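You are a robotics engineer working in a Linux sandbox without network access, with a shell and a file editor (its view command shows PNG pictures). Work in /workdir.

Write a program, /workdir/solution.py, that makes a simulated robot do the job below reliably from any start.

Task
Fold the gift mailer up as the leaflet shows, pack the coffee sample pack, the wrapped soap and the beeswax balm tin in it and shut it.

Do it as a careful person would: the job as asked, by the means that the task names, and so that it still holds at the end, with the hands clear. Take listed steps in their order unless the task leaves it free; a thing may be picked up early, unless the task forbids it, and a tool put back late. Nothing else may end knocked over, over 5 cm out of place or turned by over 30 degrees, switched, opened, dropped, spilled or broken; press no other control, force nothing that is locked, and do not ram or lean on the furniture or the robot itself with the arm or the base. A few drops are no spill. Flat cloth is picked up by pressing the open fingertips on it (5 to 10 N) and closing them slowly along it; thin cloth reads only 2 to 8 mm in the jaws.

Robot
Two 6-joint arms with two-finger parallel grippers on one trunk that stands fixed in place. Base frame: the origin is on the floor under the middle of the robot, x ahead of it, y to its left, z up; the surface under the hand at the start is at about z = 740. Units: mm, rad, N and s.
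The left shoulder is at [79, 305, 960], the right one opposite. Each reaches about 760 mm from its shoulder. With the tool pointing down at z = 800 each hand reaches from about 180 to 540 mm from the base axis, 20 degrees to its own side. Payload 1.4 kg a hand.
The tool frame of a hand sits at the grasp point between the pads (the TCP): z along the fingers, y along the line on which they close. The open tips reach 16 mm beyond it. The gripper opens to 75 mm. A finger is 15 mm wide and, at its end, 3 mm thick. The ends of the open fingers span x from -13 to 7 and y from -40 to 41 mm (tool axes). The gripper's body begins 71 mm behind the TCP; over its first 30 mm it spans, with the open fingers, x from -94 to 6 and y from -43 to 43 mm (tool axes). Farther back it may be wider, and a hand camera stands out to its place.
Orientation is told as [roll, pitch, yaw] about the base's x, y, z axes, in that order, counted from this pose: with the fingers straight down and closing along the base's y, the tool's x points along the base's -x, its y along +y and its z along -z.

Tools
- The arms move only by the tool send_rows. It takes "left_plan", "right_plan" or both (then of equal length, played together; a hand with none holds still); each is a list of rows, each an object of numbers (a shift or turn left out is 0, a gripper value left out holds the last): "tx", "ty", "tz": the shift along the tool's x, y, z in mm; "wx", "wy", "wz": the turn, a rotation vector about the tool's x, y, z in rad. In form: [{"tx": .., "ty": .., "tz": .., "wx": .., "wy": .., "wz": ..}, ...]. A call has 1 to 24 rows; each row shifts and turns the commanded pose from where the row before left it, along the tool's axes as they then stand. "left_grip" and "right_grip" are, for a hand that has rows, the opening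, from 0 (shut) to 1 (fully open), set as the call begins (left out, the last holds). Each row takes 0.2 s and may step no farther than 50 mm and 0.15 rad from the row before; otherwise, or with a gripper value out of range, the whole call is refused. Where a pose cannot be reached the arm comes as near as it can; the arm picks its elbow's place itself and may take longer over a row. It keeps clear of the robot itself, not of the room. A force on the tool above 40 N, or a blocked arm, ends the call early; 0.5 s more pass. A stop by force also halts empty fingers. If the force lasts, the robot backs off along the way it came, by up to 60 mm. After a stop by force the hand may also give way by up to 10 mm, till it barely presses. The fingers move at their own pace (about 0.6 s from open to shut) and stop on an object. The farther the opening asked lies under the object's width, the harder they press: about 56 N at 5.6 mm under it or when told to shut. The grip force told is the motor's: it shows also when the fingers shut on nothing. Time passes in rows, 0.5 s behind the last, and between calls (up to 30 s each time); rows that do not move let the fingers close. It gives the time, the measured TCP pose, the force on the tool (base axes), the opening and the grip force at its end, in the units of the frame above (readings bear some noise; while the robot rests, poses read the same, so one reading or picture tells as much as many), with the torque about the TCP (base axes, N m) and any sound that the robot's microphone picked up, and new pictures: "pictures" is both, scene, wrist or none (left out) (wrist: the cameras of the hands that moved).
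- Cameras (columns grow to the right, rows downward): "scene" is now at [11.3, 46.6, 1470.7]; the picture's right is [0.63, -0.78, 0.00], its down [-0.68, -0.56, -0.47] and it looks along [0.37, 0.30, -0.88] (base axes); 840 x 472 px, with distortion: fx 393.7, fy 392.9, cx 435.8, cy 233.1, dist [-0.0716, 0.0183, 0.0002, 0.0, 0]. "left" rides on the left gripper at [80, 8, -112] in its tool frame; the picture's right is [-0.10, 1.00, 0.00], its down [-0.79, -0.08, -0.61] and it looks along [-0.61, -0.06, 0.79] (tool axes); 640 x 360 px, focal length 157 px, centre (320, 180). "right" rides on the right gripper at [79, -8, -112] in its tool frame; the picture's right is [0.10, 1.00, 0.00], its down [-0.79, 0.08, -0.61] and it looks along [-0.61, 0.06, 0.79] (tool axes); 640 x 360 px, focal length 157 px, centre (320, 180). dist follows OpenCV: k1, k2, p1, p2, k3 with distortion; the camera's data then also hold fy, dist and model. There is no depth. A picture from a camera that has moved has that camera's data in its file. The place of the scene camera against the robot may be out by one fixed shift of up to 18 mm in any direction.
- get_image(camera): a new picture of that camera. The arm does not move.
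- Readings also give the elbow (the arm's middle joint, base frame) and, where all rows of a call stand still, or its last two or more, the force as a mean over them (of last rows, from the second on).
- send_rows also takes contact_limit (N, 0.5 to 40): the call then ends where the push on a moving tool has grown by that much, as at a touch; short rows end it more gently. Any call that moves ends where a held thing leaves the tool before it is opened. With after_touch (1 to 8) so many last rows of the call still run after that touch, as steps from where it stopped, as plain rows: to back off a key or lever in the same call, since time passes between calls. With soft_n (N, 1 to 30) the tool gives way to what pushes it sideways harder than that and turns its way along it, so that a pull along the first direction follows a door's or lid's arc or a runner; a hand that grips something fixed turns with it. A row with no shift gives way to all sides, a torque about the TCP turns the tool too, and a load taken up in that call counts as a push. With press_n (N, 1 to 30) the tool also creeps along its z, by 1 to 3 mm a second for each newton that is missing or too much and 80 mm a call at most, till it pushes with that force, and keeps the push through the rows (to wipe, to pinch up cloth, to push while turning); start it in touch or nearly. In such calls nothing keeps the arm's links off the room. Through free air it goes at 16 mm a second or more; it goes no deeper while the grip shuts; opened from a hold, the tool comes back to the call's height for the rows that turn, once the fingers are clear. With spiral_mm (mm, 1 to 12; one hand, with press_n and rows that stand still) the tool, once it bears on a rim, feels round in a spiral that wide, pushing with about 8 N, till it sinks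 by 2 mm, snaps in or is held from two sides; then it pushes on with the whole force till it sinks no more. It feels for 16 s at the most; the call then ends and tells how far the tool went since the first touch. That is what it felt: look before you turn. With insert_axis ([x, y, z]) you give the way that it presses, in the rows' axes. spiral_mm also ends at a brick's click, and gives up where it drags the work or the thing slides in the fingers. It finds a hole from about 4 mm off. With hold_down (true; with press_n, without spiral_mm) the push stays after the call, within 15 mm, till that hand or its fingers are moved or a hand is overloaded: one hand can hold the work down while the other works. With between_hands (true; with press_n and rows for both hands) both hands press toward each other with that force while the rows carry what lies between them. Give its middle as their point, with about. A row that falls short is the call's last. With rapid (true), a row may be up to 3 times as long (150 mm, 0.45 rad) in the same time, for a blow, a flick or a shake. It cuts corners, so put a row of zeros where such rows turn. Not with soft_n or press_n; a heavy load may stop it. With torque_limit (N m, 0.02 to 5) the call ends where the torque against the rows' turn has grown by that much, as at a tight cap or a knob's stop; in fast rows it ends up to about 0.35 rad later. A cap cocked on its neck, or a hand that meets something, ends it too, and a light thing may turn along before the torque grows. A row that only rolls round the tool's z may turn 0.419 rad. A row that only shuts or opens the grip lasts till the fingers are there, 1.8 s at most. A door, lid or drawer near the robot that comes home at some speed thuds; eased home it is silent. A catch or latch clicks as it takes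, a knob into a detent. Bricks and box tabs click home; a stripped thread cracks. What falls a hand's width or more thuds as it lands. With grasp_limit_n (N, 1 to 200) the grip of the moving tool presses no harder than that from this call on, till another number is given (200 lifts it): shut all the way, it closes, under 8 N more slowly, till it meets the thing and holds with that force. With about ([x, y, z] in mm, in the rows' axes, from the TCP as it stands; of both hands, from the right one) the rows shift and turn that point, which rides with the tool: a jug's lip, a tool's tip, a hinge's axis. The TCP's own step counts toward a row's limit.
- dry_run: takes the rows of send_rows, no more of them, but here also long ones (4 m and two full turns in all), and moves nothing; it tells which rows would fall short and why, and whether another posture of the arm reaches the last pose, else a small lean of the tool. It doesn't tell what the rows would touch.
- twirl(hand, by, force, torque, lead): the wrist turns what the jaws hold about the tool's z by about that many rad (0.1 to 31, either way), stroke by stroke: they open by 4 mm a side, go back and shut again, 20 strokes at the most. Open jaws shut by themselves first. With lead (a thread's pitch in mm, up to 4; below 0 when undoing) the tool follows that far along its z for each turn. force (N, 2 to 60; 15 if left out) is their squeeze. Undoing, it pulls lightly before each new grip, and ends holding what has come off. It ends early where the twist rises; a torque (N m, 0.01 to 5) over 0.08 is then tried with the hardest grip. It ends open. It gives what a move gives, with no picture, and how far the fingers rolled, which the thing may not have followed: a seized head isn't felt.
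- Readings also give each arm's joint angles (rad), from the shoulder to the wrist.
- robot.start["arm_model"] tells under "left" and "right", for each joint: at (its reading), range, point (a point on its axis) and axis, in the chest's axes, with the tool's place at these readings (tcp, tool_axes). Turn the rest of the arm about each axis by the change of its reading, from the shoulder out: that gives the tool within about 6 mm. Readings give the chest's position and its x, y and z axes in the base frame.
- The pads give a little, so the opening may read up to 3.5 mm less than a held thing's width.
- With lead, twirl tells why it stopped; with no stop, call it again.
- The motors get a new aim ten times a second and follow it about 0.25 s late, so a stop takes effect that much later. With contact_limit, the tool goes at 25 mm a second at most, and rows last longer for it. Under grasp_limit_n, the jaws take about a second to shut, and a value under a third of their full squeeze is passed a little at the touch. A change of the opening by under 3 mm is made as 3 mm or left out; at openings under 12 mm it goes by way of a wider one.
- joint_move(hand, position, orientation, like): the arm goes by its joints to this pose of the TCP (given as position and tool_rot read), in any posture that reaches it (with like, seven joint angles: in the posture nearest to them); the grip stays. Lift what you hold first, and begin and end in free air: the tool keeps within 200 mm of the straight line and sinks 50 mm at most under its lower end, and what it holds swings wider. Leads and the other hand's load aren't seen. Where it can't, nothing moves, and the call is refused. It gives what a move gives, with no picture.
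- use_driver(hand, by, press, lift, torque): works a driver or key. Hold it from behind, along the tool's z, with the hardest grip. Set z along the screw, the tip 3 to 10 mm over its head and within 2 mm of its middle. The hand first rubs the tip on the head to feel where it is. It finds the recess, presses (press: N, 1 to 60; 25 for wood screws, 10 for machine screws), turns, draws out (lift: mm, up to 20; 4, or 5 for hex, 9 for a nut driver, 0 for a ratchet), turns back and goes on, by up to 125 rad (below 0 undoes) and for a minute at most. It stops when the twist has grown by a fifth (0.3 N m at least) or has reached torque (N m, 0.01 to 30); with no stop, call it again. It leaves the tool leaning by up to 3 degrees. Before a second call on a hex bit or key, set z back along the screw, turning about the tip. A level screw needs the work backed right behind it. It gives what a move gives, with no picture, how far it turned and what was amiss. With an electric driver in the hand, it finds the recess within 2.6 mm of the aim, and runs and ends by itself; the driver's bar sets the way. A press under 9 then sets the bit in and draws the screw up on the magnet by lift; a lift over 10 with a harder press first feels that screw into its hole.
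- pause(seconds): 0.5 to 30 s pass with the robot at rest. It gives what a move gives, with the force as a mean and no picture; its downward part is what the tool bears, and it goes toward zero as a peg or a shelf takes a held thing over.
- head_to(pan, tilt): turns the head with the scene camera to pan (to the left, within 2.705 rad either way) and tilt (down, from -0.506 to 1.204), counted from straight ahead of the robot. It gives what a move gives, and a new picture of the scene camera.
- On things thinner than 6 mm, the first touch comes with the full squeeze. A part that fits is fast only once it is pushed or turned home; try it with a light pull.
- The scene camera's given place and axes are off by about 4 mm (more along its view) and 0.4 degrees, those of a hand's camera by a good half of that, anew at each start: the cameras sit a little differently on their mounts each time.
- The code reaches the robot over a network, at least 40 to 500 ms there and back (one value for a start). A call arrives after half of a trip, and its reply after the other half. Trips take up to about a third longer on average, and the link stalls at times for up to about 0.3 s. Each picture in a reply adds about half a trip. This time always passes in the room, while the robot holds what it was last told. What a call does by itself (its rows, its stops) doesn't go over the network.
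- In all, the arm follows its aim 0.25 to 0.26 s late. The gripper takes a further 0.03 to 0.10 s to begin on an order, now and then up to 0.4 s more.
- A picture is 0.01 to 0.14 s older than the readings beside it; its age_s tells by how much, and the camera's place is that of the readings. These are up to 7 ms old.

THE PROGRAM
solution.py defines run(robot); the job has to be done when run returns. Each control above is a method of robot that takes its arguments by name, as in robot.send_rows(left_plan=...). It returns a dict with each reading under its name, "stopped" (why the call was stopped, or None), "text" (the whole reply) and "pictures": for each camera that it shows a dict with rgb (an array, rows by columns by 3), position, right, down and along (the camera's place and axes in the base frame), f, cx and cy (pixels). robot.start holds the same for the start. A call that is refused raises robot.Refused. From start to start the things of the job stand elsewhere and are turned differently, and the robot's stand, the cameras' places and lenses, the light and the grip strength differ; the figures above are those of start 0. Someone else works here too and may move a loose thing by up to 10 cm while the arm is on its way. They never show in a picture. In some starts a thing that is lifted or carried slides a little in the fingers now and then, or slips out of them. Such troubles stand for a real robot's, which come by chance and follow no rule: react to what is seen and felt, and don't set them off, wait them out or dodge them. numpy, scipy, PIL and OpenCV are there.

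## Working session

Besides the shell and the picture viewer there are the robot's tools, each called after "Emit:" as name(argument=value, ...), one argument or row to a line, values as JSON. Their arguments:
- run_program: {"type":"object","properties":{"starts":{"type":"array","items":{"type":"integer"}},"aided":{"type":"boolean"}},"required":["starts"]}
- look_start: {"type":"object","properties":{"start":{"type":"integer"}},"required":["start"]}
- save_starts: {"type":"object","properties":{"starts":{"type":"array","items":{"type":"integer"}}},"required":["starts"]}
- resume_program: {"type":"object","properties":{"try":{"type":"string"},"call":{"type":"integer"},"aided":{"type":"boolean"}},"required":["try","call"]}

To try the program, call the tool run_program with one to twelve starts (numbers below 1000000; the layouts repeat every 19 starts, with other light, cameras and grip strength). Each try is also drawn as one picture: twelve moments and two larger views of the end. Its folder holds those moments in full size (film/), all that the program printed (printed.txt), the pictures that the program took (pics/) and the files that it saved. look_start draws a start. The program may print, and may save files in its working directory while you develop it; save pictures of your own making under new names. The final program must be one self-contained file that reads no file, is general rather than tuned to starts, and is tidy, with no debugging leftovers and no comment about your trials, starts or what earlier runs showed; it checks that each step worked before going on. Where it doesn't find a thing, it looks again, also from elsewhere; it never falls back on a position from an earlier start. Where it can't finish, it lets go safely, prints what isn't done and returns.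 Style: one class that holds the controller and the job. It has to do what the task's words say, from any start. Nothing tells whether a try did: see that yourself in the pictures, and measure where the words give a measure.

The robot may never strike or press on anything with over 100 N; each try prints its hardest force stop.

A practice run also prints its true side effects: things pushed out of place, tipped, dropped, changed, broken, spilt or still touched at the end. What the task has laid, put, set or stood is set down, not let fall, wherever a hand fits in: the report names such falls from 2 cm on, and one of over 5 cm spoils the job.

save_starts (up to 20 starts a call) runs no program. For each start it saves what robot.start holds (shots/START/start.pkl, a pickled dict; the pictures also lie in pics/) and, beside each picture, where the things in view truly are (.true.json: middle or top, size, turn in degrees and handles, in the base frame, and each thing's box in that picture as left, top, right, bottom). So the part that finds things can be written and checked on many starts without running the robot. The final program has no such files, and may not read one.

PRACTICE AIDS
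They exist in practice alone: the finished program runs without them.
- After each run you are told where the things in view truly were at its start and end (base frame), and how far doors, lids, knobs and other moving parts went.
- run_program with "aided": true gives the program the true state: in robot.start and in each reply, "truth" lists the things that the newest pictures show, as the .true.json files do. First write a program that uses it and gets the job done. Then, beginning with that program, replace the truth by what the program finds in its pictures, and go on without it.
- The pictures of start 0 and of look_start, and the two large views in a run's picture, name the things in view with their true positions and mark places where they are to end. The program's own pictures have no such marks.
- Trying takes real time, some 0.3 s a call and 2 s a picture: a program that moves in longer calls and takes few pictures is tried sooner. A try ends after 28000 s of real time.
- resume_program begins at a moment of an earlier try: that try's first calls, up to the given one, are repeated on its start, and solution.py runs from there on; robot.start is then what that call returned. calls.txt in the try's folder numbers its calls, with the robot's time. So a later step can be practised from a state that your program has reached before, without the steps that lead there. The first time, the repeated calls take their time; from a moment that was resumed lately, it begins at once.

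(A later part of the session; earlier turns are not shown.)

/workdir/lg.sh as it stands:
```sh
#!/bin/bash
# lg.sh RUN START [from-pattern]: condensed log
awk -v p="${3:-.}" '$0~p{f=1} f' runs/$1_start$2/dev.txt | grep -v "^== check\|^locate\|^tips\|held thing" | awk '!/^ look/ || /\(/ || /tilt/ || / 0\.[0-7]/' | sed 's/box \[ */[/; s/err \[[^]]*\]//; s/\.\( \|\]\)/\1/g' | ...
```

Emit:
run_program(
  starts=[30,38,20,21,22,24],
  aided=true,
)

```text
start 30: the program ran to its end; ended at 1079 s after 699 calls; force stops 0; side effects: none; picture: runs/111_start30/film.png
truly, at the start (base frame, mm): gift mailer middle [392.0, 343.0, 741.0], turned -86.0 degrees; coffee sample pack middle [495.0, -70.0, 756.0], turned 128.0 degrees; gift mailer inside top [396.0, 343.0, 743.0], turned -86.0 degrees; wrapped soap middle [563.0, -17.0, 756.0], turned 128.0 degrees; beeswax balm tin middle [621.0, 28.0, 756.0], turned 128.0 degrees; gift mailer right front ear middle [325.0, 232.0, 741.0], turned to -0.0 degrees (shut 90.0, open 0.0); gift mailer right outer wall middle [399.0, 228.0, 741.0], turned to -0.0 degrees (shut 90.0, open 0.0); gift mailer right wall top middle [401.0, 198.0, 741.0], turned to -0.0 degrees (shut 90.0, open 0.0); gift mailer front wall middle [317.0, 338.0, 741.0], turned to 0.0 degrees (shut 90.0, open 0.0); gift mailer right inner wall middle [403.0, 169.0, 741.0], turned to 0.0 degrees (shut 90.0, open 0.0); gift mailer right back ear middle [472.0, 242.0, 741.0], turned to 0.0 degrees (shut 90.0, open 0.0); gift mailer back wall middle [467.0, 347.0, 741.0], turned to -0.0 degrees (shut 90.0, open 0.0); gift mailer left front ear middle [311.0, 444.0, 741.0], turned to -0.0 degrees (shut 90.0, open 0.0); gift mailer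 right lid wing middle [547.0, 256.0, 741.0], turned to 0.0 degrees (shut 90.0, open 0.0); gift mailer left outer wall middle [385.0, 457.0, 741.0], turned to -0.0 degrees (shut 90.0, open 0.0); gift mailer lid middle [541.0, 352.0, 741.0], turned to -0.0 degrees (shut 90.0, open 0.0)
truly, at the end (base frame, mm): gift mailer right wall top middle [418.0, 13.0, 795.0], turned to 84.2 degrees (shut 90.0, open 0.0); gift mailer right lid wing middle [418.0, 21.0, 773.0], turned to 90.1 degrees (shut 90.0, open 0.0); gift mailer right outer wall middle [418.0, 10.0, 768.0], turned to 89.5 degrees (shut 90.0, open 0.0); gift mailer right inner wall middle [418.0, 17.0, 769.0], turned to 95.0 degrees (shut 90.0, open 0.0); gift mailer lid middle [411.0, 98.0, 792.0], turned to 91.4 degrees (shut 90.0, open 0.0); gift mailer front wall middle [361.0, 94.0, 768.0], turned to 89.2 degrees (shut 90.0, open 0.0); gift mailer back wall middle [459.0, 102.0, 768.0], turned to 91.2 degrees (shut 90.0, open 0.0); goods board middle [554.0, -24.0, 744.0], turned 128.0 degrees; gift mailer left wall top middle [403.0, 183.0, 795.0], turned to 88.5 degrees (shut 90.0, open 0.0); gift mailer left outer wall middle [402.0, 186.0, 768.0], turned to 89.5 degrees (shut 90.0, open 0.0); gift mailer left inner wall middle [403.0, 179.0, 769.0], turned to 90.7 degrees (shut 90.0, open 0.0); yellow t-shirt middle [637.0, -285.0, 773.0], its own corners (two of the hem, then the upper outer ends) [[640.0, -351.0, 741.0], [642.0, -295.0, 741.0], [735.0, -257.0, 741.0], [559.0, -343.0, 746.0]], the middle of its top edge [643.0, -203.0, 742.0], 20% lying open
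truly, parts that move: gift mailer right front ear turns from 90 (shut) to 0 (open) degrees: -0 at the start, -12.5 to 147.3 on the way, 89.4 at the end; gift mailer right outer wall turns from 90 (shut) to 0 (open) degrees: -0 at the start, -0 to 90.5 on the way, 89.5 at the end; gift mailer right wall top turns from 90 (shut) to 0 (open) degrees: -0 at the start, -0 to 99.3 on the way, 84.2 at the end; gift mailer front wall turns from 90 (shut) to 0 (open) degrees: 0 at the start, 0 to 142.4 on the way, 89.2 at the end; gift mailer right inner wall turns from 90 (shut) to 0 (open) degrees: 0 at the start, -0.1 to 107.9 on the way, 95 at the end; gift mailer right back ear turns from 90 (shut) to 0 (open) degrees: 0 at the start, -2.1 to 145 on the way, 89.4 at the end; gift mailer back wall turns from 90 (shut) to 0 (open) degrees: -0 at the start, -0 to 136 on the way, 91.2 at the end; gift mailer left front ear turns from 90 (shut) to 0 (open) degrees: -0 at the start, -12.5 to 152.8 on the way, 89.4 at the end
DONE 699 1078.4 {'prise up the front wall': 2}

start 38: the program ran to its end; ended at 1727 s after 1046 calls; force stops 0; side effects: none; picture: runs/111_start38/film.png
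truly, at the start (base frame, mm): gift mailer middle [357.0, 313.0, 741.0], turned 51.0 degrees; coffee sample pack middle [448.0, -82.0, 756.0], turned -168.0 degrees; gift mailer inside top [354.0, 316.0, 743.0], turned 51.0 degrees; wrapped soap middle [430.0, 3.0, 756.0], turned -168.0 degrees; beeswax balm tin middle [414.0, 74.0, 756.0], turned -168.0 degrees; gift mailer front wall middle [415.0, 265.0, 741.0], turned to 0.0 degrees (shut 90.0, open 0.0); gift mailer back wall middle [299.0, 361.0, 741.0], turned to -0.0 degrees (shut 90.0, open 0.0); gift mailer right outer wall middle [430.0, 402.0, 741.0], turned to -0.0 degrees (shut 90.0, open 0.0); gift mailer right front ear middle [482.0, 348.0, 741.0], turned to -0.0 degrees (shut 90.0, open 0.0); gift mailer left outer wall middle [284.0, 224.0, 741.0], turned to -0.0 degrees (shut 90.0, open 0.0); gift mailer right back ear middle [367.0, 442.0, 741.0], turned to 0.0 degrees (shut 90.0, open 0.0); gift mailer left front ear middle [347.0, 184.0, 741.0], turned to -0.0 degrees (shut 90.0, open 0.0); gift mailer left back ear middle [233.0, 278.0, 741.0], turned to 0.0 degrees (shut 90.0, open 0.0); gift mailer right wall top middle [449.0, 425.0, 741.0], turned to -0.0 degrees (shut 90.0, open 0.0); gift mailer left wall top middle [265.0, 201.0, 741.0], turned to -0.0 degrees (shut 90.0, open 0.0); gift mailer lid middle [242.0, 408.0, 741.0], turned to -0.0 degrees (shut 90.0, open 0.0)
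truly, at the end (base frame, mm): gift mailer inside top [400.0, 287.0, 743.0], turned -87.0 degrees; gift mailer left wall top middle [392.0, 371.0, 794.0], turned to 95.0 degrees (shut 90.0, open 0.0); gift mailer left lid wing middle [393.0, 364.0, 774.0], turned to 88.8 degrees (shut 90.0, open 0.0); gift mailer left outer wall middle [392.0, 375.0, 768.0], turned to 89.5 degrees (shut 90.0, open 0.0); gift mailer left inner wall middle [392.0, 368.0, 768.0], turned to 84.2 degrees (shut 90.0, open 0.0); gift mailer lid middle [397.0, 286.0, 793.0], turned to 91.1 degrees (shut 90.0, open 0.0); goods board middle [428.0, 3.0, 744.0], turned -169.0 degrees; gift mailer tuck flap middle [350.0, 284.0, 768.0], turned to 88.5 degrees (shut 90.0, open 0.0); gift mailer front wall middle [347.0, 284.0, 768.0], turned to 89.3 degrees (shut 90.0, open 0.0); gift mailer right wall top middle [401.0, 201.0, 795.0], turned to 85.5 degrees (shut 90.0, open 0.0); gift mailer right lid wing middle [401.0, 211.0, 774.0], turned to 95.4 degrees (shut 90.0, open 0.0); gift mailer right inner wall middle [401.0, 205.0, 769.0], turned to 93.7 degrees (shut 90.0, open 0.0); gift mailer right outer wall middle [401.0, 198.0, 768.0], turned to 89.5 degrees (shut 90.0, open 0.0); yellow t-shirt middle [537.0, -285.0, 773.0], its own corners (two of the hem, then the upper outer ends) [[540.0, -351.0, 741.0], [542.0, -295.0, 741.0], [635.0, -257.0, 741.0], [459.0, -343.0, 746.0]], the middle of its top edge [543.0, -203.0, 742.0], 20% lying open; checked napkin middle [527.0, 771.0, 765.0], its own corners [[496.0, 774.0, 741.0], [556.0, 698.0, 745.0], [602.0, 774.0, 779.0], [438.0, 803.0, 742.0]], 20% lying open; mailer leaflet middle [707.0, 165.0, 873.0], turned -82.0 degrees
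truly, parts that move: gift mailer front wall turns from 90 (shut) to 0 (open) degrees: 0 at the start, 0 to 144.8 on the way, 89.3 at the end; gift mailer back wall turns from 90 (shut) to 0 (open) degrees: -0 at the start, -0 to 136.5 on the way, 91.2 at the end; gift mailer right outer wall turns from 90 (shut) to 0 (open) degrees: -0 at the start, -0 to 90.5 on the way, 89.5 at the end; gift mailer right front ear turns from 90 (shut) to 0 (open) degrees: -0 at the start, -18.9 to 154.5 on the way, 89.4 at the end; gift mailer left outer wall turns from 90 (shut) to 0 (open) degrees: -0 at the start, -0 to 90.5 on the way, 89.5 at the end; gift mailer right back ear turns from 90 (shut) to 0 (open) degrees: 0 at the start, -2.8 to 137.4 on the way, 89.4 at the end; gift mailer left front ear turns from 90 (shut) to 0 (open) degrees: -0 at the start, -18.9 to 158.1 on the way, 89.4 at the end; gift mailer left back ear turns from 90 (shut) to 0 (open) degrees: 0 at the start, -2.8 to 141.9 on the way, 89.4 at the end
DONE 1046 1726.7 {'make room': 4, 'prise up the front wall': 2, 'put the board back': 4}

start 20: the program ran to its end; ended at 1091 s after 648 calls; force stops 0; side effects: none; picture: runs/111_start20/film.png
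truly, at the start (base frame, mm): gift mailer middle [327.0, 201.0, 741.0], turned -146.0 degrees; coffee sample pack middle [460.0, -103.0, 756.0], turned -82.0 degrees; gift mailer inside top [329.0, 197.0, 743.0], turned -146.0 degrees; wrapped soap middle [374.0, -114.0, 756.0], turned -82.0 degrees; beeswax balm tin middle [302.0, -124.0, 756.0], turned -82.0 degrees; goods board middle [386.0, -113.0, 744.0], turned -82.0 degrees; gift mailer right lid wing middle [330.0, 23.0, 741.0], turned to 0.0 degrees (shut 90.0, open 0.0); gift mailer front wall middle [285.0, 263.0, 741.0], turned to 0.0 degrees (shut 90.0, open 0.0); gift mailer tuck flap middle [449.0, 18.0, 741.0], turned to -0.0 degrees (shut 90.0, open 0.0); gift mailer back wall middle [369.0, 138.0, 741.0], turned to -0.0 degrees (shut 90.0, open 0.0); gift mailer left outer wall middle [423.0, 264.0, 741.0], turned to -0.0 degrees (shut 90.0, open 0.0); gift mailer left front ear middle [374.0, 321.0, 741.0], turned to -0.0 degrees (shut 90.0, open 0.0); gift mailer right back ear middle [280.0, 80.0, 741.0], turned to 0.0 degrees (shut 90.0, open 0.0); gift mailer right outer wall middle [231.0, 137.0, 741.0], turned to -0.0 degrees (shut 90.0, open 0.0); gift mailer right front ear middle [198.0, 204.0, 741.0], turned to -0.0 degrees (shut 90.0, open 0.0); gift mailer left back ear middle [456.0, 198.0, 741.0], turned to 0.0 degrees (shut 90.0, open 0.0)
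truly, at the end (base frame, mm): gift mailer right wall top middle [414.0, 10.0, 795.0], turned to 82.3 degrees (shut 90.0, open 0.0); gift mailer right lid wing middle [415.0, 19.0, 773.0], turned to 91.8 degrees (shut 90.0, open 0.0); gift mailer right outer wall middle [415.0, 7.0, 768.0], turned to 89.5 degrees (shut 90.0, open 0.0); gift mailer right inner wall middle [414.0, 14.0, 770.0], turned to 96.9 degrees (shut 90.0, open 0.0); goods board middle [386.0, -113.0, 744.0], turned -82.0 degrees; gift mailer lid middle [408.0, 95.0, 792.0], turned to 91.4 degrees (shut 90.0, open 0.0); gift mailer front wall middle [359.0, 91.0, 768.0], turned to 89.2 degrees (shut 90.0, open 0.0); gift mailer back wall middle [456.0, 99.0, 768.0], turned to 91.2 degrees (shut 90.0, open 0.0); gift mailer left wall top middle [401.0, 180.0, 795.0], turned to 82.7 degrees (shut 90.0, open 0.0); gift mailer left inner wall middle [402.0, 176.0, 770.0], turned to 96.5 degrees (shut 90.0, open 0.0); gift mailer left outer wall middle [401.0, 183.0, 768.0], turned to 89.5 degrees (shut 90.0, open 0.0); yellow t-shirt middle [537.0, -335.0, 773.0], its own corners (two of the hem, then the upper outer ends) [[540.0, -401.0, 741.0], [542.0, -345.0, 741.0], [635.0, -307.0, 741.0], [459.0, -393.0, 746.0]], the middle of its top edge [543.0, -253.0, 742.0], 20% lying open; checked napkin middle [527.0, 721.0, 765.0], its own corners [[496.0, 724.0, 741.0], [556.0, 648.0, 745.0], [602.0, 724.0, 779.0], [438.0, 753.0, 742.0]], 20% lying open; mailer leaflet middle [725.0, 254.0, 873.0], turned -72.0 degrees
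truly, parts that move: gift mailer right lid wing turns from 90 (shut) to 0 (open) degrees: 0 at the start, -1.5 to 158.1 on the way, 91.8 at the end; gift mailer front wall turns from 90 (shut) to 0 (open) degrees: 0 at the start, 0 to 142.4 on the way, 89.2 at the end; gift mailer tuck flap turns from 90 (shut) to 0 (open) degrees: -0 at the start, -0 to 126.2 on the way, 88.1 at the end; gift mailer back wall turns from 90 (shut) to 0 (open) degrees: -0 at the start, -0 to 137.5 on the way, 91.2 at the end; gift mailer left outer wall turns from 90 (shut) to 0 (open) degrees: -0 at the start, -0 to 90.5 on the way, 89.5 at the end; gift mailer left front ear turns from 90 (shut) to 0 (open) degrees: -0 at the start, -12.5 to 154.8 on the way, 89.4 at the end; gift mailer right back ear turns from 90 (shut) to 0 (open) degrees: 0 at the start, -4.2 to 136.7 on the way, 89.4 at the end; gift mailer right outer wall turns from 90 (shut) to 0 (open) degrees: -0 at the start, -0 to 90.5 on the way, 89.5 at the end
DONE 648 1090.0 {'prise up the tuck flap': 2}

start 21: the program ran to its end; ended at 1210 s after 720 calls; force stops 0; side effects: none; picture: runs/111_start21/film.png
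truly, at the start (base frame, mm): gift mailer middle [369.0, 198.0, 741.0], turned -104.0 degrees; coffee sample pack middle [403.0, -112.0, 756.0], turned -2.0 degrees; gift mailer inside top [373.0, 197.0, 743.0], turned -104.0 degrees; wrapped soap middle [400.0, -199.0, 756.0], turned -2.0 degrees; beeswax balm tin middle [398.0, -272.0, 756.0], turned -2.0 degrees; gift mailer right outer wall middle [342.0, 86.0, 741.0], turned to -0.0 degrees (shut 90.0, open 0.0); gift mailer right front ear middle [272.0, 113.0, 741.0], turned to -0.0 degrees (shut 90.0, open 0.0); gift mailer right wall top middle [335.0, 58.0, 741.0], turned to -0.0 degrees (shut 90.0, open 0.0); gift mailer right inner wall middle [328.0, 29.0, 741.0], turned to 0.0 degrees (shut 90.0, open 0.0); goods board middle [400.0, -187.0, 744.0], turned -2.0 degrees; gift mailer right back ear middle [416.0, 77.0, 741.0], turned to 0.0 degrees (shut 90.0, open 0.0); gift mailer front wall middle [296.0, 216.0, 741.0], turned to 0.0 degrees (shut 90.0, open 0.0); gift mailer back wall middle [443.0, 180.0, 741.0], turned to -0.0 degrees (shut 90.0, open 0.0); gift mailer right lid wing middle [492.0, 69.0, 741.0], turned to 0.0 degrees (shut 90.0, open 0.0); gift mailer lid middle [515.0, 162.0, 741.0], turned to -0.0 degrees (shut 90.0, open 0.0); gift mailer left front ear middle [323.0, 319.0, 741.0], turned to -0.0 degrees (shut 90.0, open 0.0)
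truly, at the end (base frame, mm): gift mailer right wall top middle [428.0, 12.0, 795.0], turned to 83.3 degrees (shut 90.0, open 0.0); gift mailer right lid wing middle [428.0, 20.0, 773.0], turned to 88.8 degrees (shut 90.0, open 0.0); gift mailer right outer wall middle [428.0, 9.0, 768.0], turned to 89.5 degrees (shut 90.0, open 0.0); gift mailer right inner wall middle [428.0, 16.0, 770.0], turned to 95.8 degrees (shut 90.0, open 0.0); goods board middle [400.0, -187.0, 744.0], turned -2.0 degrees; gift mailer lid middle [421.0, 97.0, 792.0], turned to 91.4 degrees (shut 90.0, open 0.0); gift mailer front wall middle [372.0, 93.0, 768.0], turned to 89.2 degrees (shut 90.0, open 0.0); gift mailer left wall top middle [414.0, 182.0, 795.0], turned to 79.8 degrees (shut 90.0, open 0.0); gift mailer left outer wall middle [413.0, 185.0, 768.0], turned to 89.6 degrees (shut 90.0, open 0.0); gift mailer left inner wall middle [414.0, 178.0, 770.0], turned to 99.3 degrees (shut 90.0, open 0.0); checked napkin middle [577.0, 671.0, 765.0], its own corners [[546.0, 674.0, 741.0], [606.0, 598.0, 745.0], [652.0, 674.0, 779.0], [488.0, 703.0, 742.0]], 20% lying open; yellow t-shirt middle [587.0, -385.0, 773.0], its own corners (two of the hem, then the upper outer ends) [[590.0, -451.0, 741.0], [592.0, -395.0, 741.0], [685.0, -357.0, 741.0], [509.0, -443.0, 746.0]], the middle of its top edge [593.0, -303.0, 742.0], 20% lying open
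truly, parts that move: gift mailer right outer wall turns from 90 (shut) to 0 (open) degrees: -0 at the start, -0 to 90.5 on the way, 89.5 at the end; gift mailer right front ear turns from 90 (shut) to 0 (open) degrees: -0 at the start, -11.6 to 151.2 on the way, 89.4 at the end; gift mailer right wall top turns from 90 (shut) to 0 (open) degrees: -0 at the start, -0 to 99 on the way, 83.3 at the end; gift mailer right inner wall turns from 90 (shut) to 0 (open) degrees: 0 at the start, 0 to 106.2 on the way, 95.8 at the end; gift mailer right back ear turns from 90 (shut) to 0 (open) degrees: 0 at the start, -1.7 to 140 on the way, 89.4 at the end; gift mailer front wall turns from 90 (shut) to 0 (open) degrees: 0 at the start, 0 to 142 on the way, 89.2 at the end; gift mailer back wall turns from 90 (shut) to 0 (open) degrees: -0 at the start, -0 to 135.6 on the way, 91.3 at the end; gift mailer right lid wing turns from 90 (shut) to 0 (open) degrees: 0 at the start, -1 to 148.5 on the way, 88.8 at the end
DONE 720 1209.2 {'roll the left side wall': 2}

start 22: the program ran to its end; ended at 1131 s after 697 calls; force stops 0; side effects: none; picture: runs/111_start22/film.png
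truly, at the start (base frame, mm): gift mailer middle [430.0, 204.0, 741.0], turned 165.0 degrees; coffee sample pack middle [562.0, -87.0, 756.0], turned -76.0 degrees; gift mailer inside top [429.0, 200.0, 743.0], turned 165.0 degrees; wrapped soap middle [477.0, -108.0, 756.0], turned -76.0 degrees; beeswax balm tin middle [407.0, -126.0, 756.0], turned -76.0 degrees; gift mailer right back ear middle [309.0, 159.0, 741.0], turned to 0.0 degrees (shut 90.0, open 0.0); gift mailer back wall middle [411.0, 131.0, 741.0], turned to -0.0 degrees (shut 90.0, open 0.0); gift mailer right outer wall middle [319.0, 233.0, 741.0], turned to -0.0 degrees (shut 90.0, open 0.0); gift mailer right wall top middle [290.0, 241.0, 741.0], turned to -0.0 degrees (shut 90.0, open 0.0); gift mailer right lid wing middle [300.0, 83.0, 741.0], turned to 0.0 degrees (shut 90.0, open 0.0); gift mailer lid middle [393.0, 60.0, 741.0], turned to -0.0 degrees (shut 90.0, open 0.0); gift mailer right inner wall middle [262.0, 248.0, 741.0], turned to -0.0 degrees (shut 90.0, open 0.0); gift mailer right front ear middle [346.0, 303.0, 741.0], turned to -0.0 degrees (shut 90.0, open 0.0); gift mailer front wall middle [449.0, 277.0, 741.0], turned to 0.0 degrees (shut 90.0, open 0.0); gift mailer left back ear middle [514.0, 106.0, 741.0], turned to 0.0 degrees (shut 90.0, open 0.0); gift mailer tuck flap middle [375.0, -8.0, 741.0], turned to -0.0 degrees (shut 90.0, open 0.0)
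truly, at the end (base frame, mm): gift mailer inside top [401.0, 95.0, 743.0], turned -85.0 degrees; gift mailer right wall top middle [405.0, 10.0, 795.0], turned to 79.5 degrees (shut 90.0, open 0.0); gift mailer right lid wing middle [406.0, 18.0, 773.0], turned to 90.5 degrees (shut 90.0, open 0.0); gift mailer right outer wall middle [406.0, 7.0, 768.0], turned to 89.6 degrees (shut 90.0, open 0.0); gift mailer right inner wall middle [405.0, 14.0, 770.0], turned to 99.6 degrees (shut 90.0, open 0.0); gift mailer lid middle [398.0, 95.0, 792.0], turned to 91.4 degrees (shut 90.0, open 0.0); gift mailer front wall middle [348.0, 90.0, 768.0], turned to 89.2 degrees (shut 90.0, open 0.0); gift mailer tuck flap middle [351.0, 90.0, 767.0], turned to 88.1 degrees (shut 90.0, open 0.0); goods board middle [489.0, -107.0, 744.0], turned -76.0 degrees; gift mailer back wall middle [446.0, 99.0, 768.0], turned to 91.3 degrees (shut 90.0, open 0.0); gift mailer left wall top middle [389.0, 180.0, 794.0], turned to 95.0 degrees (shut 90.0, open 0.0); gift mailer left lid wing middle [391.0, 169.0, 773.0], turned to 96.5 degrees (shut 90.0, open 0.0); gift mailer left inner wall middle [390.0, 176.0, 768.0], turned to 84.2 degrees (shut 90.0, open 0.0); gift mailer left outer wall middle [389.0, 183.0, 768.0], turned to 89.5 degrees (shut 90.0, open 0.0); yellow t-shirt middle [637.0, -335.0, 773.0], its own corners (two of the hem, then the upper outer ends) [[640.0, -401.0, 741.0], [642.0, -345.0, 741.0], [735.0, -307.0, 741.0], [559.0, -393.0, 746.0]], the middle of its top edge [643.0, -253.0, 742.0], 20% lying open; checked napkin middle [627.0, 721.0, 765.0], its own corners [[596.0, 724.0, 741.0], [656.0, 648.0, 745.0], [702.0, 724.0, 779.0], [538.0, 753.0, 742.0]], 20%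 lying open
truly, parts that move: gift mailer right back ear turns from 90 (shut) to 0 (open) degrees: 0 at the start, -3.5 to 140.8 on the way, 89.4 at the end; gift mailer back wall turns from 90 (shut) to 0 (open) degrees: -0 at the start, -0 to 137 on the way, 91.3 at the end; gift mailer right outer wall turns from 90 (shut) to 0 (open) degrees: -0 at the start, -0 to 90.5 on the way, 89.6 at the end; gift mailer right wall top turns from 90 (shut) to 0 (open) degrees: -0 at the start, -0 to 99 on the way, 79.5 at the end; gift mailer right lid wing turns from 90 (shut) to 0 (open) degrees: 0 at the start, -1.4 to 156.2 on the way, 90.5 at the end; gift mailer lid turns from 90 (shut) to 0 (open) degrees: -0 at the start, -1.8 to 91.4 on the way, 91.4 at the end; gift mailer right inner wall turns from 90 (shut) to 0 (open) degrees: -0 at the start, -0 to 110.6 on the way, 99.6 at the end; gift mailer right front ear turns from 90 (shut) to 0 (open) degrees: -0 at the start, -11.4 to 150.3 on the way, 89.4 at the end
DONE 697 1129.8 {'fold in the right ears': 2}

start 24: the program ran to its end; ended at 1030 s after 637 calls; force stops 0; side effects: none; picture: runs/111_start24/film.png
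truly, at the start (base frame, mm): gift mailer middle [506.0, 123.0, 741.0], turned -73.0 degrees; coffee sample pack middle [518.0, -233.0, 756.0], turned -87.0 degrees; gift mailer inside top [509.0, 124.0, 743.0], turned -73.0 degrees; wrapped soap middle [431.0, -237.0, 756.0], turned -87.0 degrees; beeswax balm tin middle [358.0, -241.0, 756.0], turned -87.0 degrees; goods board middle [443.0, -237.0, 744.0], turned -87.0 degrees; gift mailer right front ear middle [465.0, 0.0, 741.0], turned to -0.0 degrees (shut 90.0, open 0.0); gift mailer front wall middle [433.0, 101.0, 741.0], turned to 0.0 degrees (shut 90.0, open 0.0); gift mailer right inner wall middle [555.0, -44.0, 741.0], turned to 0.0 degrees (shut 90.0, open 0.0); gift mailer left front ear middle [404.0, 203.0, 741.0], turned to -0.0 degrees (shut 90.0, open 0.0); gift mailer right wall top middle [547.0, -16.0, 741.0], turned to -0.0 degrees (shut 90.0, open 0.0); gift mailer right outer wall middle [538.0, 13.0, 741.0], turned to -0.0 degrees (shut 90.0, open 0.0); gift mailer left outer wall middle [473.0, 233.0, 741.0], turned to -0.0 degrees (shut 90.0, open 0.0); gift mailer left wall top middle [464.0, 262.0, 741.0], turned to -0.0 degrees (shut 90.0, open 0.0); gift mailer left inner wall middle [456.0, 289.0, 741.0], turned to -0.0 degrees (shut 90.0, open 0.0); gift mailer right back ear middle [607.0, 43.0, 741.0], turned to 0.0 degrees (shut 90.0, open 0.0)
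truly, at the end (base frame, mm): gift mailer inside top [396.0, 95.0, 743.0], turned -85.0 degrees; gift mailer right wall top middle [400.0, 10.0, 795.0], turned to 83.0 degrees (shut 90.0, open 0.0); gift mailer right lid wing middle [400.0, 19.0, 773.0], turned to 93.4 degrees (shut 90.0, open 0.0); gift mailer right outer wall middle [401.0, 6.0, 768.0], turned to 89.5 degrees (shut 90.0, open 0.0); gift mailer right inner wall middle [400.0, 13.0, 770.0], turned to 96.1 degrees (shut 90.0, open 0.0); gift mailer lid middle [393.0, 94.0, 792.0], turned to 91.4 degrees (shut 90.0, open 0.0); gift mailer front wall middle [343.0, 90.0, 768.0], turned to 89.2 degrees (shut 90.0, open 0.0); gift mailer back wall middle [441.0, 99.0, 768.0], turned to 91.2 degrees (shut 90.0, open 0.0); goods board middle [443.0, -237.0, 744.0], turned -87.0 degrees; gift mailer left wall top middle [385.0, 179.0, 795.0], turned to 83.9 degrees (shut 90.0, open 0.0); gift mailer left inner wall middle [385.0, 175.0, 770.0], turned to 95.3 degrees (shut 90.0, open 0.0); gift mailer left outer wall middle [384.0, 183.0, 768.0], turned to 89.5 degrees (shut 90.0, open 0.0); checked napkin middle [627.0, 621.0, 765.0], its own corners [[596.0, 624.0, 741.0], [656.0, 548.0, 745.0], [702.0, 624.0, 779.0], [538.0, 653.0, 742.0]], 20% lying open
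truly, parts that move: gift mailer right front ear turns from 90 (shut) to 0 (open) degrees: -0 at the start, -17.2 to 153.8 on the way, 89.4 at the end; gift mailer front wall turns from 90 (shut) to 0 (open) degrees: 0 at the start, 0 to 144.1 on the way, 89.2 at the end; gift mailer right inner wall turns from 90 (shut) to 0 (open) degrees: 0 at the start, 0 to 107.2 on the way, 96.1 at the end; gift mailer left front ear turns from 90 (shut) to 0 (open) degrees: -0 at the start, -17.2 to 153.3 on the way, 89.4 at the end; gift mailer right wall top turns from 90 (shut) to 0 (open) degrees: -0 at the start, -0 to 99.5 on the way, 83 at the end; gift mailer right outer wall turns from 90 (shut) to 0 (open) degrees: -0 at the start, -0 to 90.5 on the way, 89.5 at the end; gift mailer left outer wall turns from 90 (shut) to 0 (open) degrees: -0 at the start, -0 to 90.5 on the way, 89.5 at the end; gift mailer left wall top turns from 90 (shut) to 0 (open) degrees: -0 at the start, -0 to 99 on the way, 83.9 at the end
DONE 637 1029.1 {'prise up the tuck flap': 2}
```

```bash
cd /workdir; for s in 30 38 20 24; do echo "# $s"; ./lg.sh 111 $s "prise up the front" 130 | awk '/raise the walls/{exit} {print}'; done; echo "# 21"; ./lg.sh 111 21 "roll the left" 150 | awk '/roll the right/{exit} {print}'; echo "# 22"; ./lg.sh 111 22 "fold in the right ears" 150 | awk '/left ears/{exit} {print}'; grep "^shove" runs/111_start38/dev.txt; grep -h "^follow short" runs/111_*/dev.txt | xargs
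```

```text
# 30
-- prise up the front wall
 survey 76 0.97 [379 179 6] 
 look 78 l 0.99 [379 179 6] 
 look 90 l 0.99 [379 179 6] fw=0(10)
 survey 94 0.99 [379 179 6] 
-- prise up the front wall
 look 96 l 0.99 [379 179 6] 
 look 110 l 1.00 [379 179 6] 
 survey 114 0.99 [379 179 6] fw=25 
-- prise up the tuck flap
 look 130 l 1.00 [379 179 6] 
 survey 134 0.99 [379 179 6] fw=25 tf=25(31) 
# 38
-- prise up the front wall
 look 110 l r 1.00 [357 313 51] 
 survey 116 0.98 [320 222 31] 
 look 119 l r 1.00 [320 222 31] 
 survey 125 0.97 [338 163 8] 
 look 128 l r 1.00 [338 163 8] 
 survey 134 0.98 [331 172 7] 
 look 136 l 0.99 [331 172 7] 
 look 148 l 1.00 [331 174 7] fw=6(12)
 survey 152 0.99 [331 174 7] fw=6 
-- prise up the front wall
 look 154 l 0.99 [331 174 7] 
 survey 172 0.99 [331 175 7] fw=30 
-- prise up the tuck flap
 look 187 l 0.99 [330 175 7] 
 survey 191 0.98 [330 175 7] fw=30 tf=24 
# 20
-- prise up the front wall
 survey 15 0.99 [332 207 -97] 
 survey 24 0.99 [348 186 -43] 
 survey 33 0.98 [352 170 -5] 
 survey 42 0.98 [362 170 2] 
 look 44 l 0.99 [362 170 2] 
 survey 62 0.99 [363 170 2] fw=25 
-- prise up the tuck flap
 look 78 l 0.99 [363 168 2] tf=0(9)
 survey 82 0.99 [363 168 2] fw=25 
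-- prise up the tuck flap
 look 84 l 0.99 [363 168 2] 
 look 96 l 0.99 [363 167 2] tf=25(22)
 survey 100 0.97 [363 167 2] fw=25 tf=25 
# 24
-- prise up the front wall
 look 8 l r 0.99 [506 123 -73] 
 survey 15 0.99 [412 169 -35] 
 survey 25 0.98 [373 193 0] 
 survey 34 0.97 [364 180 7] 
 survey 53 0.98 [364 178 7] fw=25 
-- prise up the tuck flap
 look 68 l 0.99 [365 177 7] tf=6(12)
 survey 72 0.98 [365 177 7] fw=25 tf=6 
-- prise up the tuck flap
 survey 92 0.97 [365 175 7] fw=25 tf=30 
# 21
-- roll the left side wall
 look 257 l 0.99 [415 184 -86] bw=81(86) l=10(3) lbe=83(88)
 look 264 l 0.98 [416 184 -86] bw=82(85) l=10(5)
 look 272 l 0.97 [407 183 -86] lbe=83(87) low=10(14) lwt=6(-0) liw=5(-0)
 survey 321 0.99 [400 183 -86] tf=22 lfe=89(93) lbe=89(63) low=90 lwt=77(93) liw=102(96) 
-- roll the left side wall
 look 324 l 0.94 [400 183 -86] lfe=89(93) lbe=89(63) lwt=77(91) liw=102(97)
 survey 335 0.99 [417 187 -86] tf=22 lfe=89(93) lbe=89(63) low=90 lwt=77(91) liw=102(97) 
 look 345 l 0.93 [412 186 -86] tilt 1 bw=81(86) l=12(3) lfe=89(93) lwt=77(90) liw=102(98)
!! 373 ['heard: click']
 survey 384 0.98 [414 186 -87] tf=22 low=90 lwt=80(93) liw=99(95) rfe=88 
# 22
-- fold in the right ears
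 look 144 l 1.00 [373 188 11] 
 survey 155 0.99 [408 181 -86] 
 look 157 l 0.99 [408 182 -86] 
 look 184 r 0.99 [408 182 -86] fw=76(80)
 look 187 r 0.99 [408 182 -86] fw=76(80)
 survey 209 0.98 [409 181 -86] rfe=88 rbe=76 
-- fold in the right ears
 look 211 l 0.97 [409 181 -86] 
 look 216 r 0.98 [408 181 -86] 
 look 219 r 0.99 [409 181 -86] 
 survey 242 0.99 [409 181 -86] rfe=88 rbe=83 
shove 5 [-97.-23.j 485.+22.j] (432+9j) 103 0j
shove 45 [ 28.-117.j 296.+103.j] (326-23j) 103 (-106-32j)
shove 80 [  5.-19.j 320. -2.j] (351-128j) 103 (-81-137j)
shove 912 [ -6.+110.j 401.  +2.j  12.  +0.j] (355-174j) 101 (-74-174j)
shove 946 [ -3. +65.j 402.+126.j  12.  +0.j] (355-174j) 101 (-74-174j)
shove 967 [-31.+153.j 381.-302.j] (355-174j) 101 (-74-174j)
shove 1012 [101.+20.j 273.-26.j] (327-15j) 101 (-102-15j)
```

```bash
cd /workdir && cat t38.py | head -20; python t38.py 111 30 38 20 21 22 24; python t38.py 110 19 37; python t38.py 109 4 6 19; for d in runs/111_* runs/110_start37 runs/109_start[46]; do echo -n "$d "; awk '{print}' $d/trace.txt | tr -d '[],' | awk '$11>28&&$11<32&&$9<80&&$8<-15{if(m==""||$9<m)m=$9}END{print m}'; done | xargs
```

```text
from tk import *
import sys
np.set_printoptions(precision=0,suppress=True)
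for s in sys.argv[2:]:
    L=load(sys.argv[1],s);last={}
    for e in L:
        b=e['box']
        if b is None: continue
        for g in GOODS:
            if g in e['truth']:
                t=e['truth'][g];p=turned(UP,-b[2])@(vec(*t['centre'])-(*b[:2],740));o=(*p.round().astype(int).tolist(),round((t['yaw']-b[2]+90)%180-90),t['tilt'])
                if abs(p[0])<90 and abs(p[1])<60 and (g not in last or np.abs(np.subtract(o,last[g])).max()>2): print(s,e['n'],e['stage'][:14],g[:7],o);last[g]=o
30 442 pack the coffe coffee  (-36, -13, 92, 3, 12)
30 452 pack the coffe coffee  (-44, 10, 11, 5, 0)
30 479 pack the wrapp wrapped (53, -24, 93, 87, 15)
30 489 pack the wrapp wrapped (51, 4, 11, 89, 0)
30 517 pack the beesw beeswax (39, -7, 95, 76, 10)
30 528 pack the beesw wrapped (50, 8, 11, -90, 0)
30 528 pack the beesw beeswax (3, 7, 11, 77, 0)
30 530 pack the beesw wrapped (51, 7, 11, 90, 0)
30 604 crease the tuc wrapped (51, 7, 11, -90, 0)
30 620 fold in the le wrapped (51, 8, 11, 90, 0)
30 697 shut the lid wrapped (51, 7, 11, -90, 0)
30 698 shut the lid wrapped (51, 7, 11, 90, 0)
38 622 pack the coffe coffee  (-36, -18, 89, 6, 12)
38 632 pack the coffe coffee  (-44, 10, 11, 6, 0)
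38 659 pack the wrapp wrapped (50, -25, 88, 87, 13)
38 670 pack the wrapp wrapped (48, 4, 11, 88, 0)
38 695 pack the beesw beeswax (38, -9, 90, 81, 14)
38 707 pack the beesw beeswax (5, 9, 11, 74, 0)
38 908 shut the lid coffee  (-33, 10, 12, 6, 0)
38 908 shut the lid beeswax (10, 9, 12, 74, 0)
20 407 pack the coffe coffee  (-38, -18, 89, 4, 12)
20 419 pack the coffe coffee  (-42, 10, 11, 5, 0)
20 445 pack the wrapp wrapped (50, -22, 91, 88, 14)
20 456 pack the wrapp wrapped (50, 10, 11, -90, 0)
20 458 pack the wrapp wrapped (50, 10, 11, 90, 0)
20 460 pack the beesw wrapped (50, 10, 11, -90, 0)
20 464 pack the beesw wrapped (50, 10, 11, 90, 0)
20 484 pack the beesw beeswax (33, -11, 92, 5, 14)
20 495 pack the beesw beeswax (-1, 5, 11, 7, 0)
20 537 crease the tuc wrapped (50, 10, 11, -90, 0)
20 579 fold in the le wrapped (50, 10, 11, 89, 0)
20 603 fold in the le wrapped (50, 11, 11, -90, 0)
20 607 shut the lid wrapped (50, 10, 11, 90, 0)
21 466 pack the coffe coffee  (-38, -20, 90, 5, 12)
21 476 pack the coffe coffee  (-46, 7, 11, 4, 0)
21 500 pack the wrapp wrapped (48, -20, 93, 87, 13)
21 512 pack the wrapp wrapped (48, 6, 11, 87, 0)
21 539 pack the beesw beeswax (30, -10, 94, -82, 14)
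21 550 pack the beesw beeswax (-3, 5, 11, -81, 0)
21 554 fold in the ri wrapped (48, 9, 11, 88, 0)
21 563 fold in the ri coffee  (-48, -6, 14, 0, 2)
21 587 fold in the ri coffee  (-47, -7, 11, -1, 0)
21 600 crease the tuc beeswax (-2, 5, 13, -78, 2)
21 648 fold in the le coffee  (-46, -4, 14, 1, 2)
21 672 fold in the le coffee  (-46, -3, 11, 0, 0)
21 672 fold in the le wrapped (51, 10, 11, 89, 0)
22 449 pack the coffe coffee  (-36, -17, 92, 5, 13)
22 460 pack the coffe coffee  (-44, 11, 11, 4, 0)
22 484 pack the wrapp wrapped (53, -16, 92, 88, 14)
22 495 pack the wrapp wrapped (51, 13, 11, 89, 0)
22 520 pack the beesw beeswax (33, -8, 93, 12, 14)
22 531 pack the beesw beeswax (2, 8, 11, 11, 0)
22 695 shut the lid coffee  (-32, 11, 12, 2, 0)
22 695 shut the lid beeswax (10, 8, 12, 12, 0)
24 397 pack the coffe coffee  (-39, -20, 93, 3, 13)
24 407 pack the coffe coffee  (-45, 9, 11, 3, 0)
24 435 pack the wrapp wrapped (50, -18, 91, 88, 13)
24 444 pack the wrapp wrapped (49, 10, 11, 89, 0)
24 470 pack the beesw beeswax (34, -5, 93, 14, 15)
24 481 pack the beesw beeswax (-2, 7, 11, 14, 0)
19 504 pack the coffe coffee  (-37, -23, 90, 4, 12)
19 515 pack the coffe coffee  (-44, 7, 11, 5, 0)
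19 541 pack the wrapp wrapped (50, -28, 90, 89, 19)
19 553 pack the wrapp wrapped (47, 0, 11, 89, 0)
19 577 pack the beesw beeswax (39, -9, 91, 81, 14)
19 589 pack the beesw beeswax (2, 5, 11, 81, 0)
37 449 pack the coffe coffee  (-36, -9, 89, 3, 13)
37 461 pack the coffe coffee  (-41, 10, 11, 6, 0)
37 484 pack the wrapp wrapped (51, -24, 93, 89, 20)
37 495 pack the wrapp wrapped (48, 3, 11, 88, 0)
37 520 pack the beesw beeswax (36, -7, 94, 47, 14)
37 532 pack the beesw beeswax (5, 9, 11, 49, 0)
4 398 pack the coffe coffee  (-35, -16, 91, 2, 12)
4 409 pack the coffe coffee  (-45, 10, 11, 4, 0)
4 434 pack the wrapp wrapped (51, -28, 98, -84, 27)
4 446 pack the wrapp wrapped (46, 1, 11, -88, 0)
4 470 pack the beesw beeswax (35, -9, 93, 72, 14)
4 482 pack the beesw beeswax (0, 5, 11, 73, 0)
4 631 shut the lid wrapped (46, 4, 11, -88, 0)
6 417 pack the coffe coffee  (-35, -18, 91, 4, 13)
6 429 pack the coffe coffee  (-41, 8, 11, 5, 0)
6 453 pack the wrapp wrapped (51, -18, 90, 87, 14)
6 464 pack the wrapp wrapped (53, 12, 11, 88, 0)
6 515 pack the beesw beeswax (34, -9, 92, -43, 14)
6 527 pack the beesw beeswax (2, 8, 11, -41, 0)
19 442 pack the coffe coffee  (-32, -21, 91, 4, 12)
19 453 pack the coffe coffee  (-45, 6, 11, 5, 0)
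19 478 pack the wrapp wrapped (53, -23, 94, -89, 20)
19 488 pack the wrapp wrapped (47, 1, 11, 89, 0)
19 510 pack the beesw beeswax (35, -11, 92, 81, 14)
19 521 pack the beesw beeswax (0, 7, 11, 81, 0)
19 576 crease the tuc wrapped (46, 4, 11, 89, 0)
runs/111_start20 57. runs/111_start21 55. runs/111_start22 57. runs/111_start24 56. runs/111_start30 56. runs/111_start38 55. runs/110_start37 57. runs/109_start4 57. runs/109_start6 58.
```

```bash
cd /workdir && ls src && wc -l src/*.py && cat src/[a-z]_*.py > /tmp/final.py && python -m py_compile /tmp/final.py && wc /tmp/final.py && python -m pyflakes /tmp/final.py 2>&1 | head
```

```text
a_head.py
b_kin.py
c_sight.py
d_find.py
dev.py
e_motion.py
f_place.py
f_room.py
g_fold.py
h_pack.py
i_shut.py
y_job.py
z_run.py
   244 src/a_head.py
   136 src/b_kin.py
   247 src/c_sight.py
   178 src/d_find.py
    52 src/dev.py
   159 src/e_motion.py
   161 src/f_place.py
   120 src/f_room.py
   253 src/g_fold.py
   143 src/h_pack.py
   140 src/i_shut.py
   101 src/y_job.py
     4 src/z_run.py
  1938 total
  1886  13236 105918 /tmp/final.py
python3.13: No module named pyflakes
```

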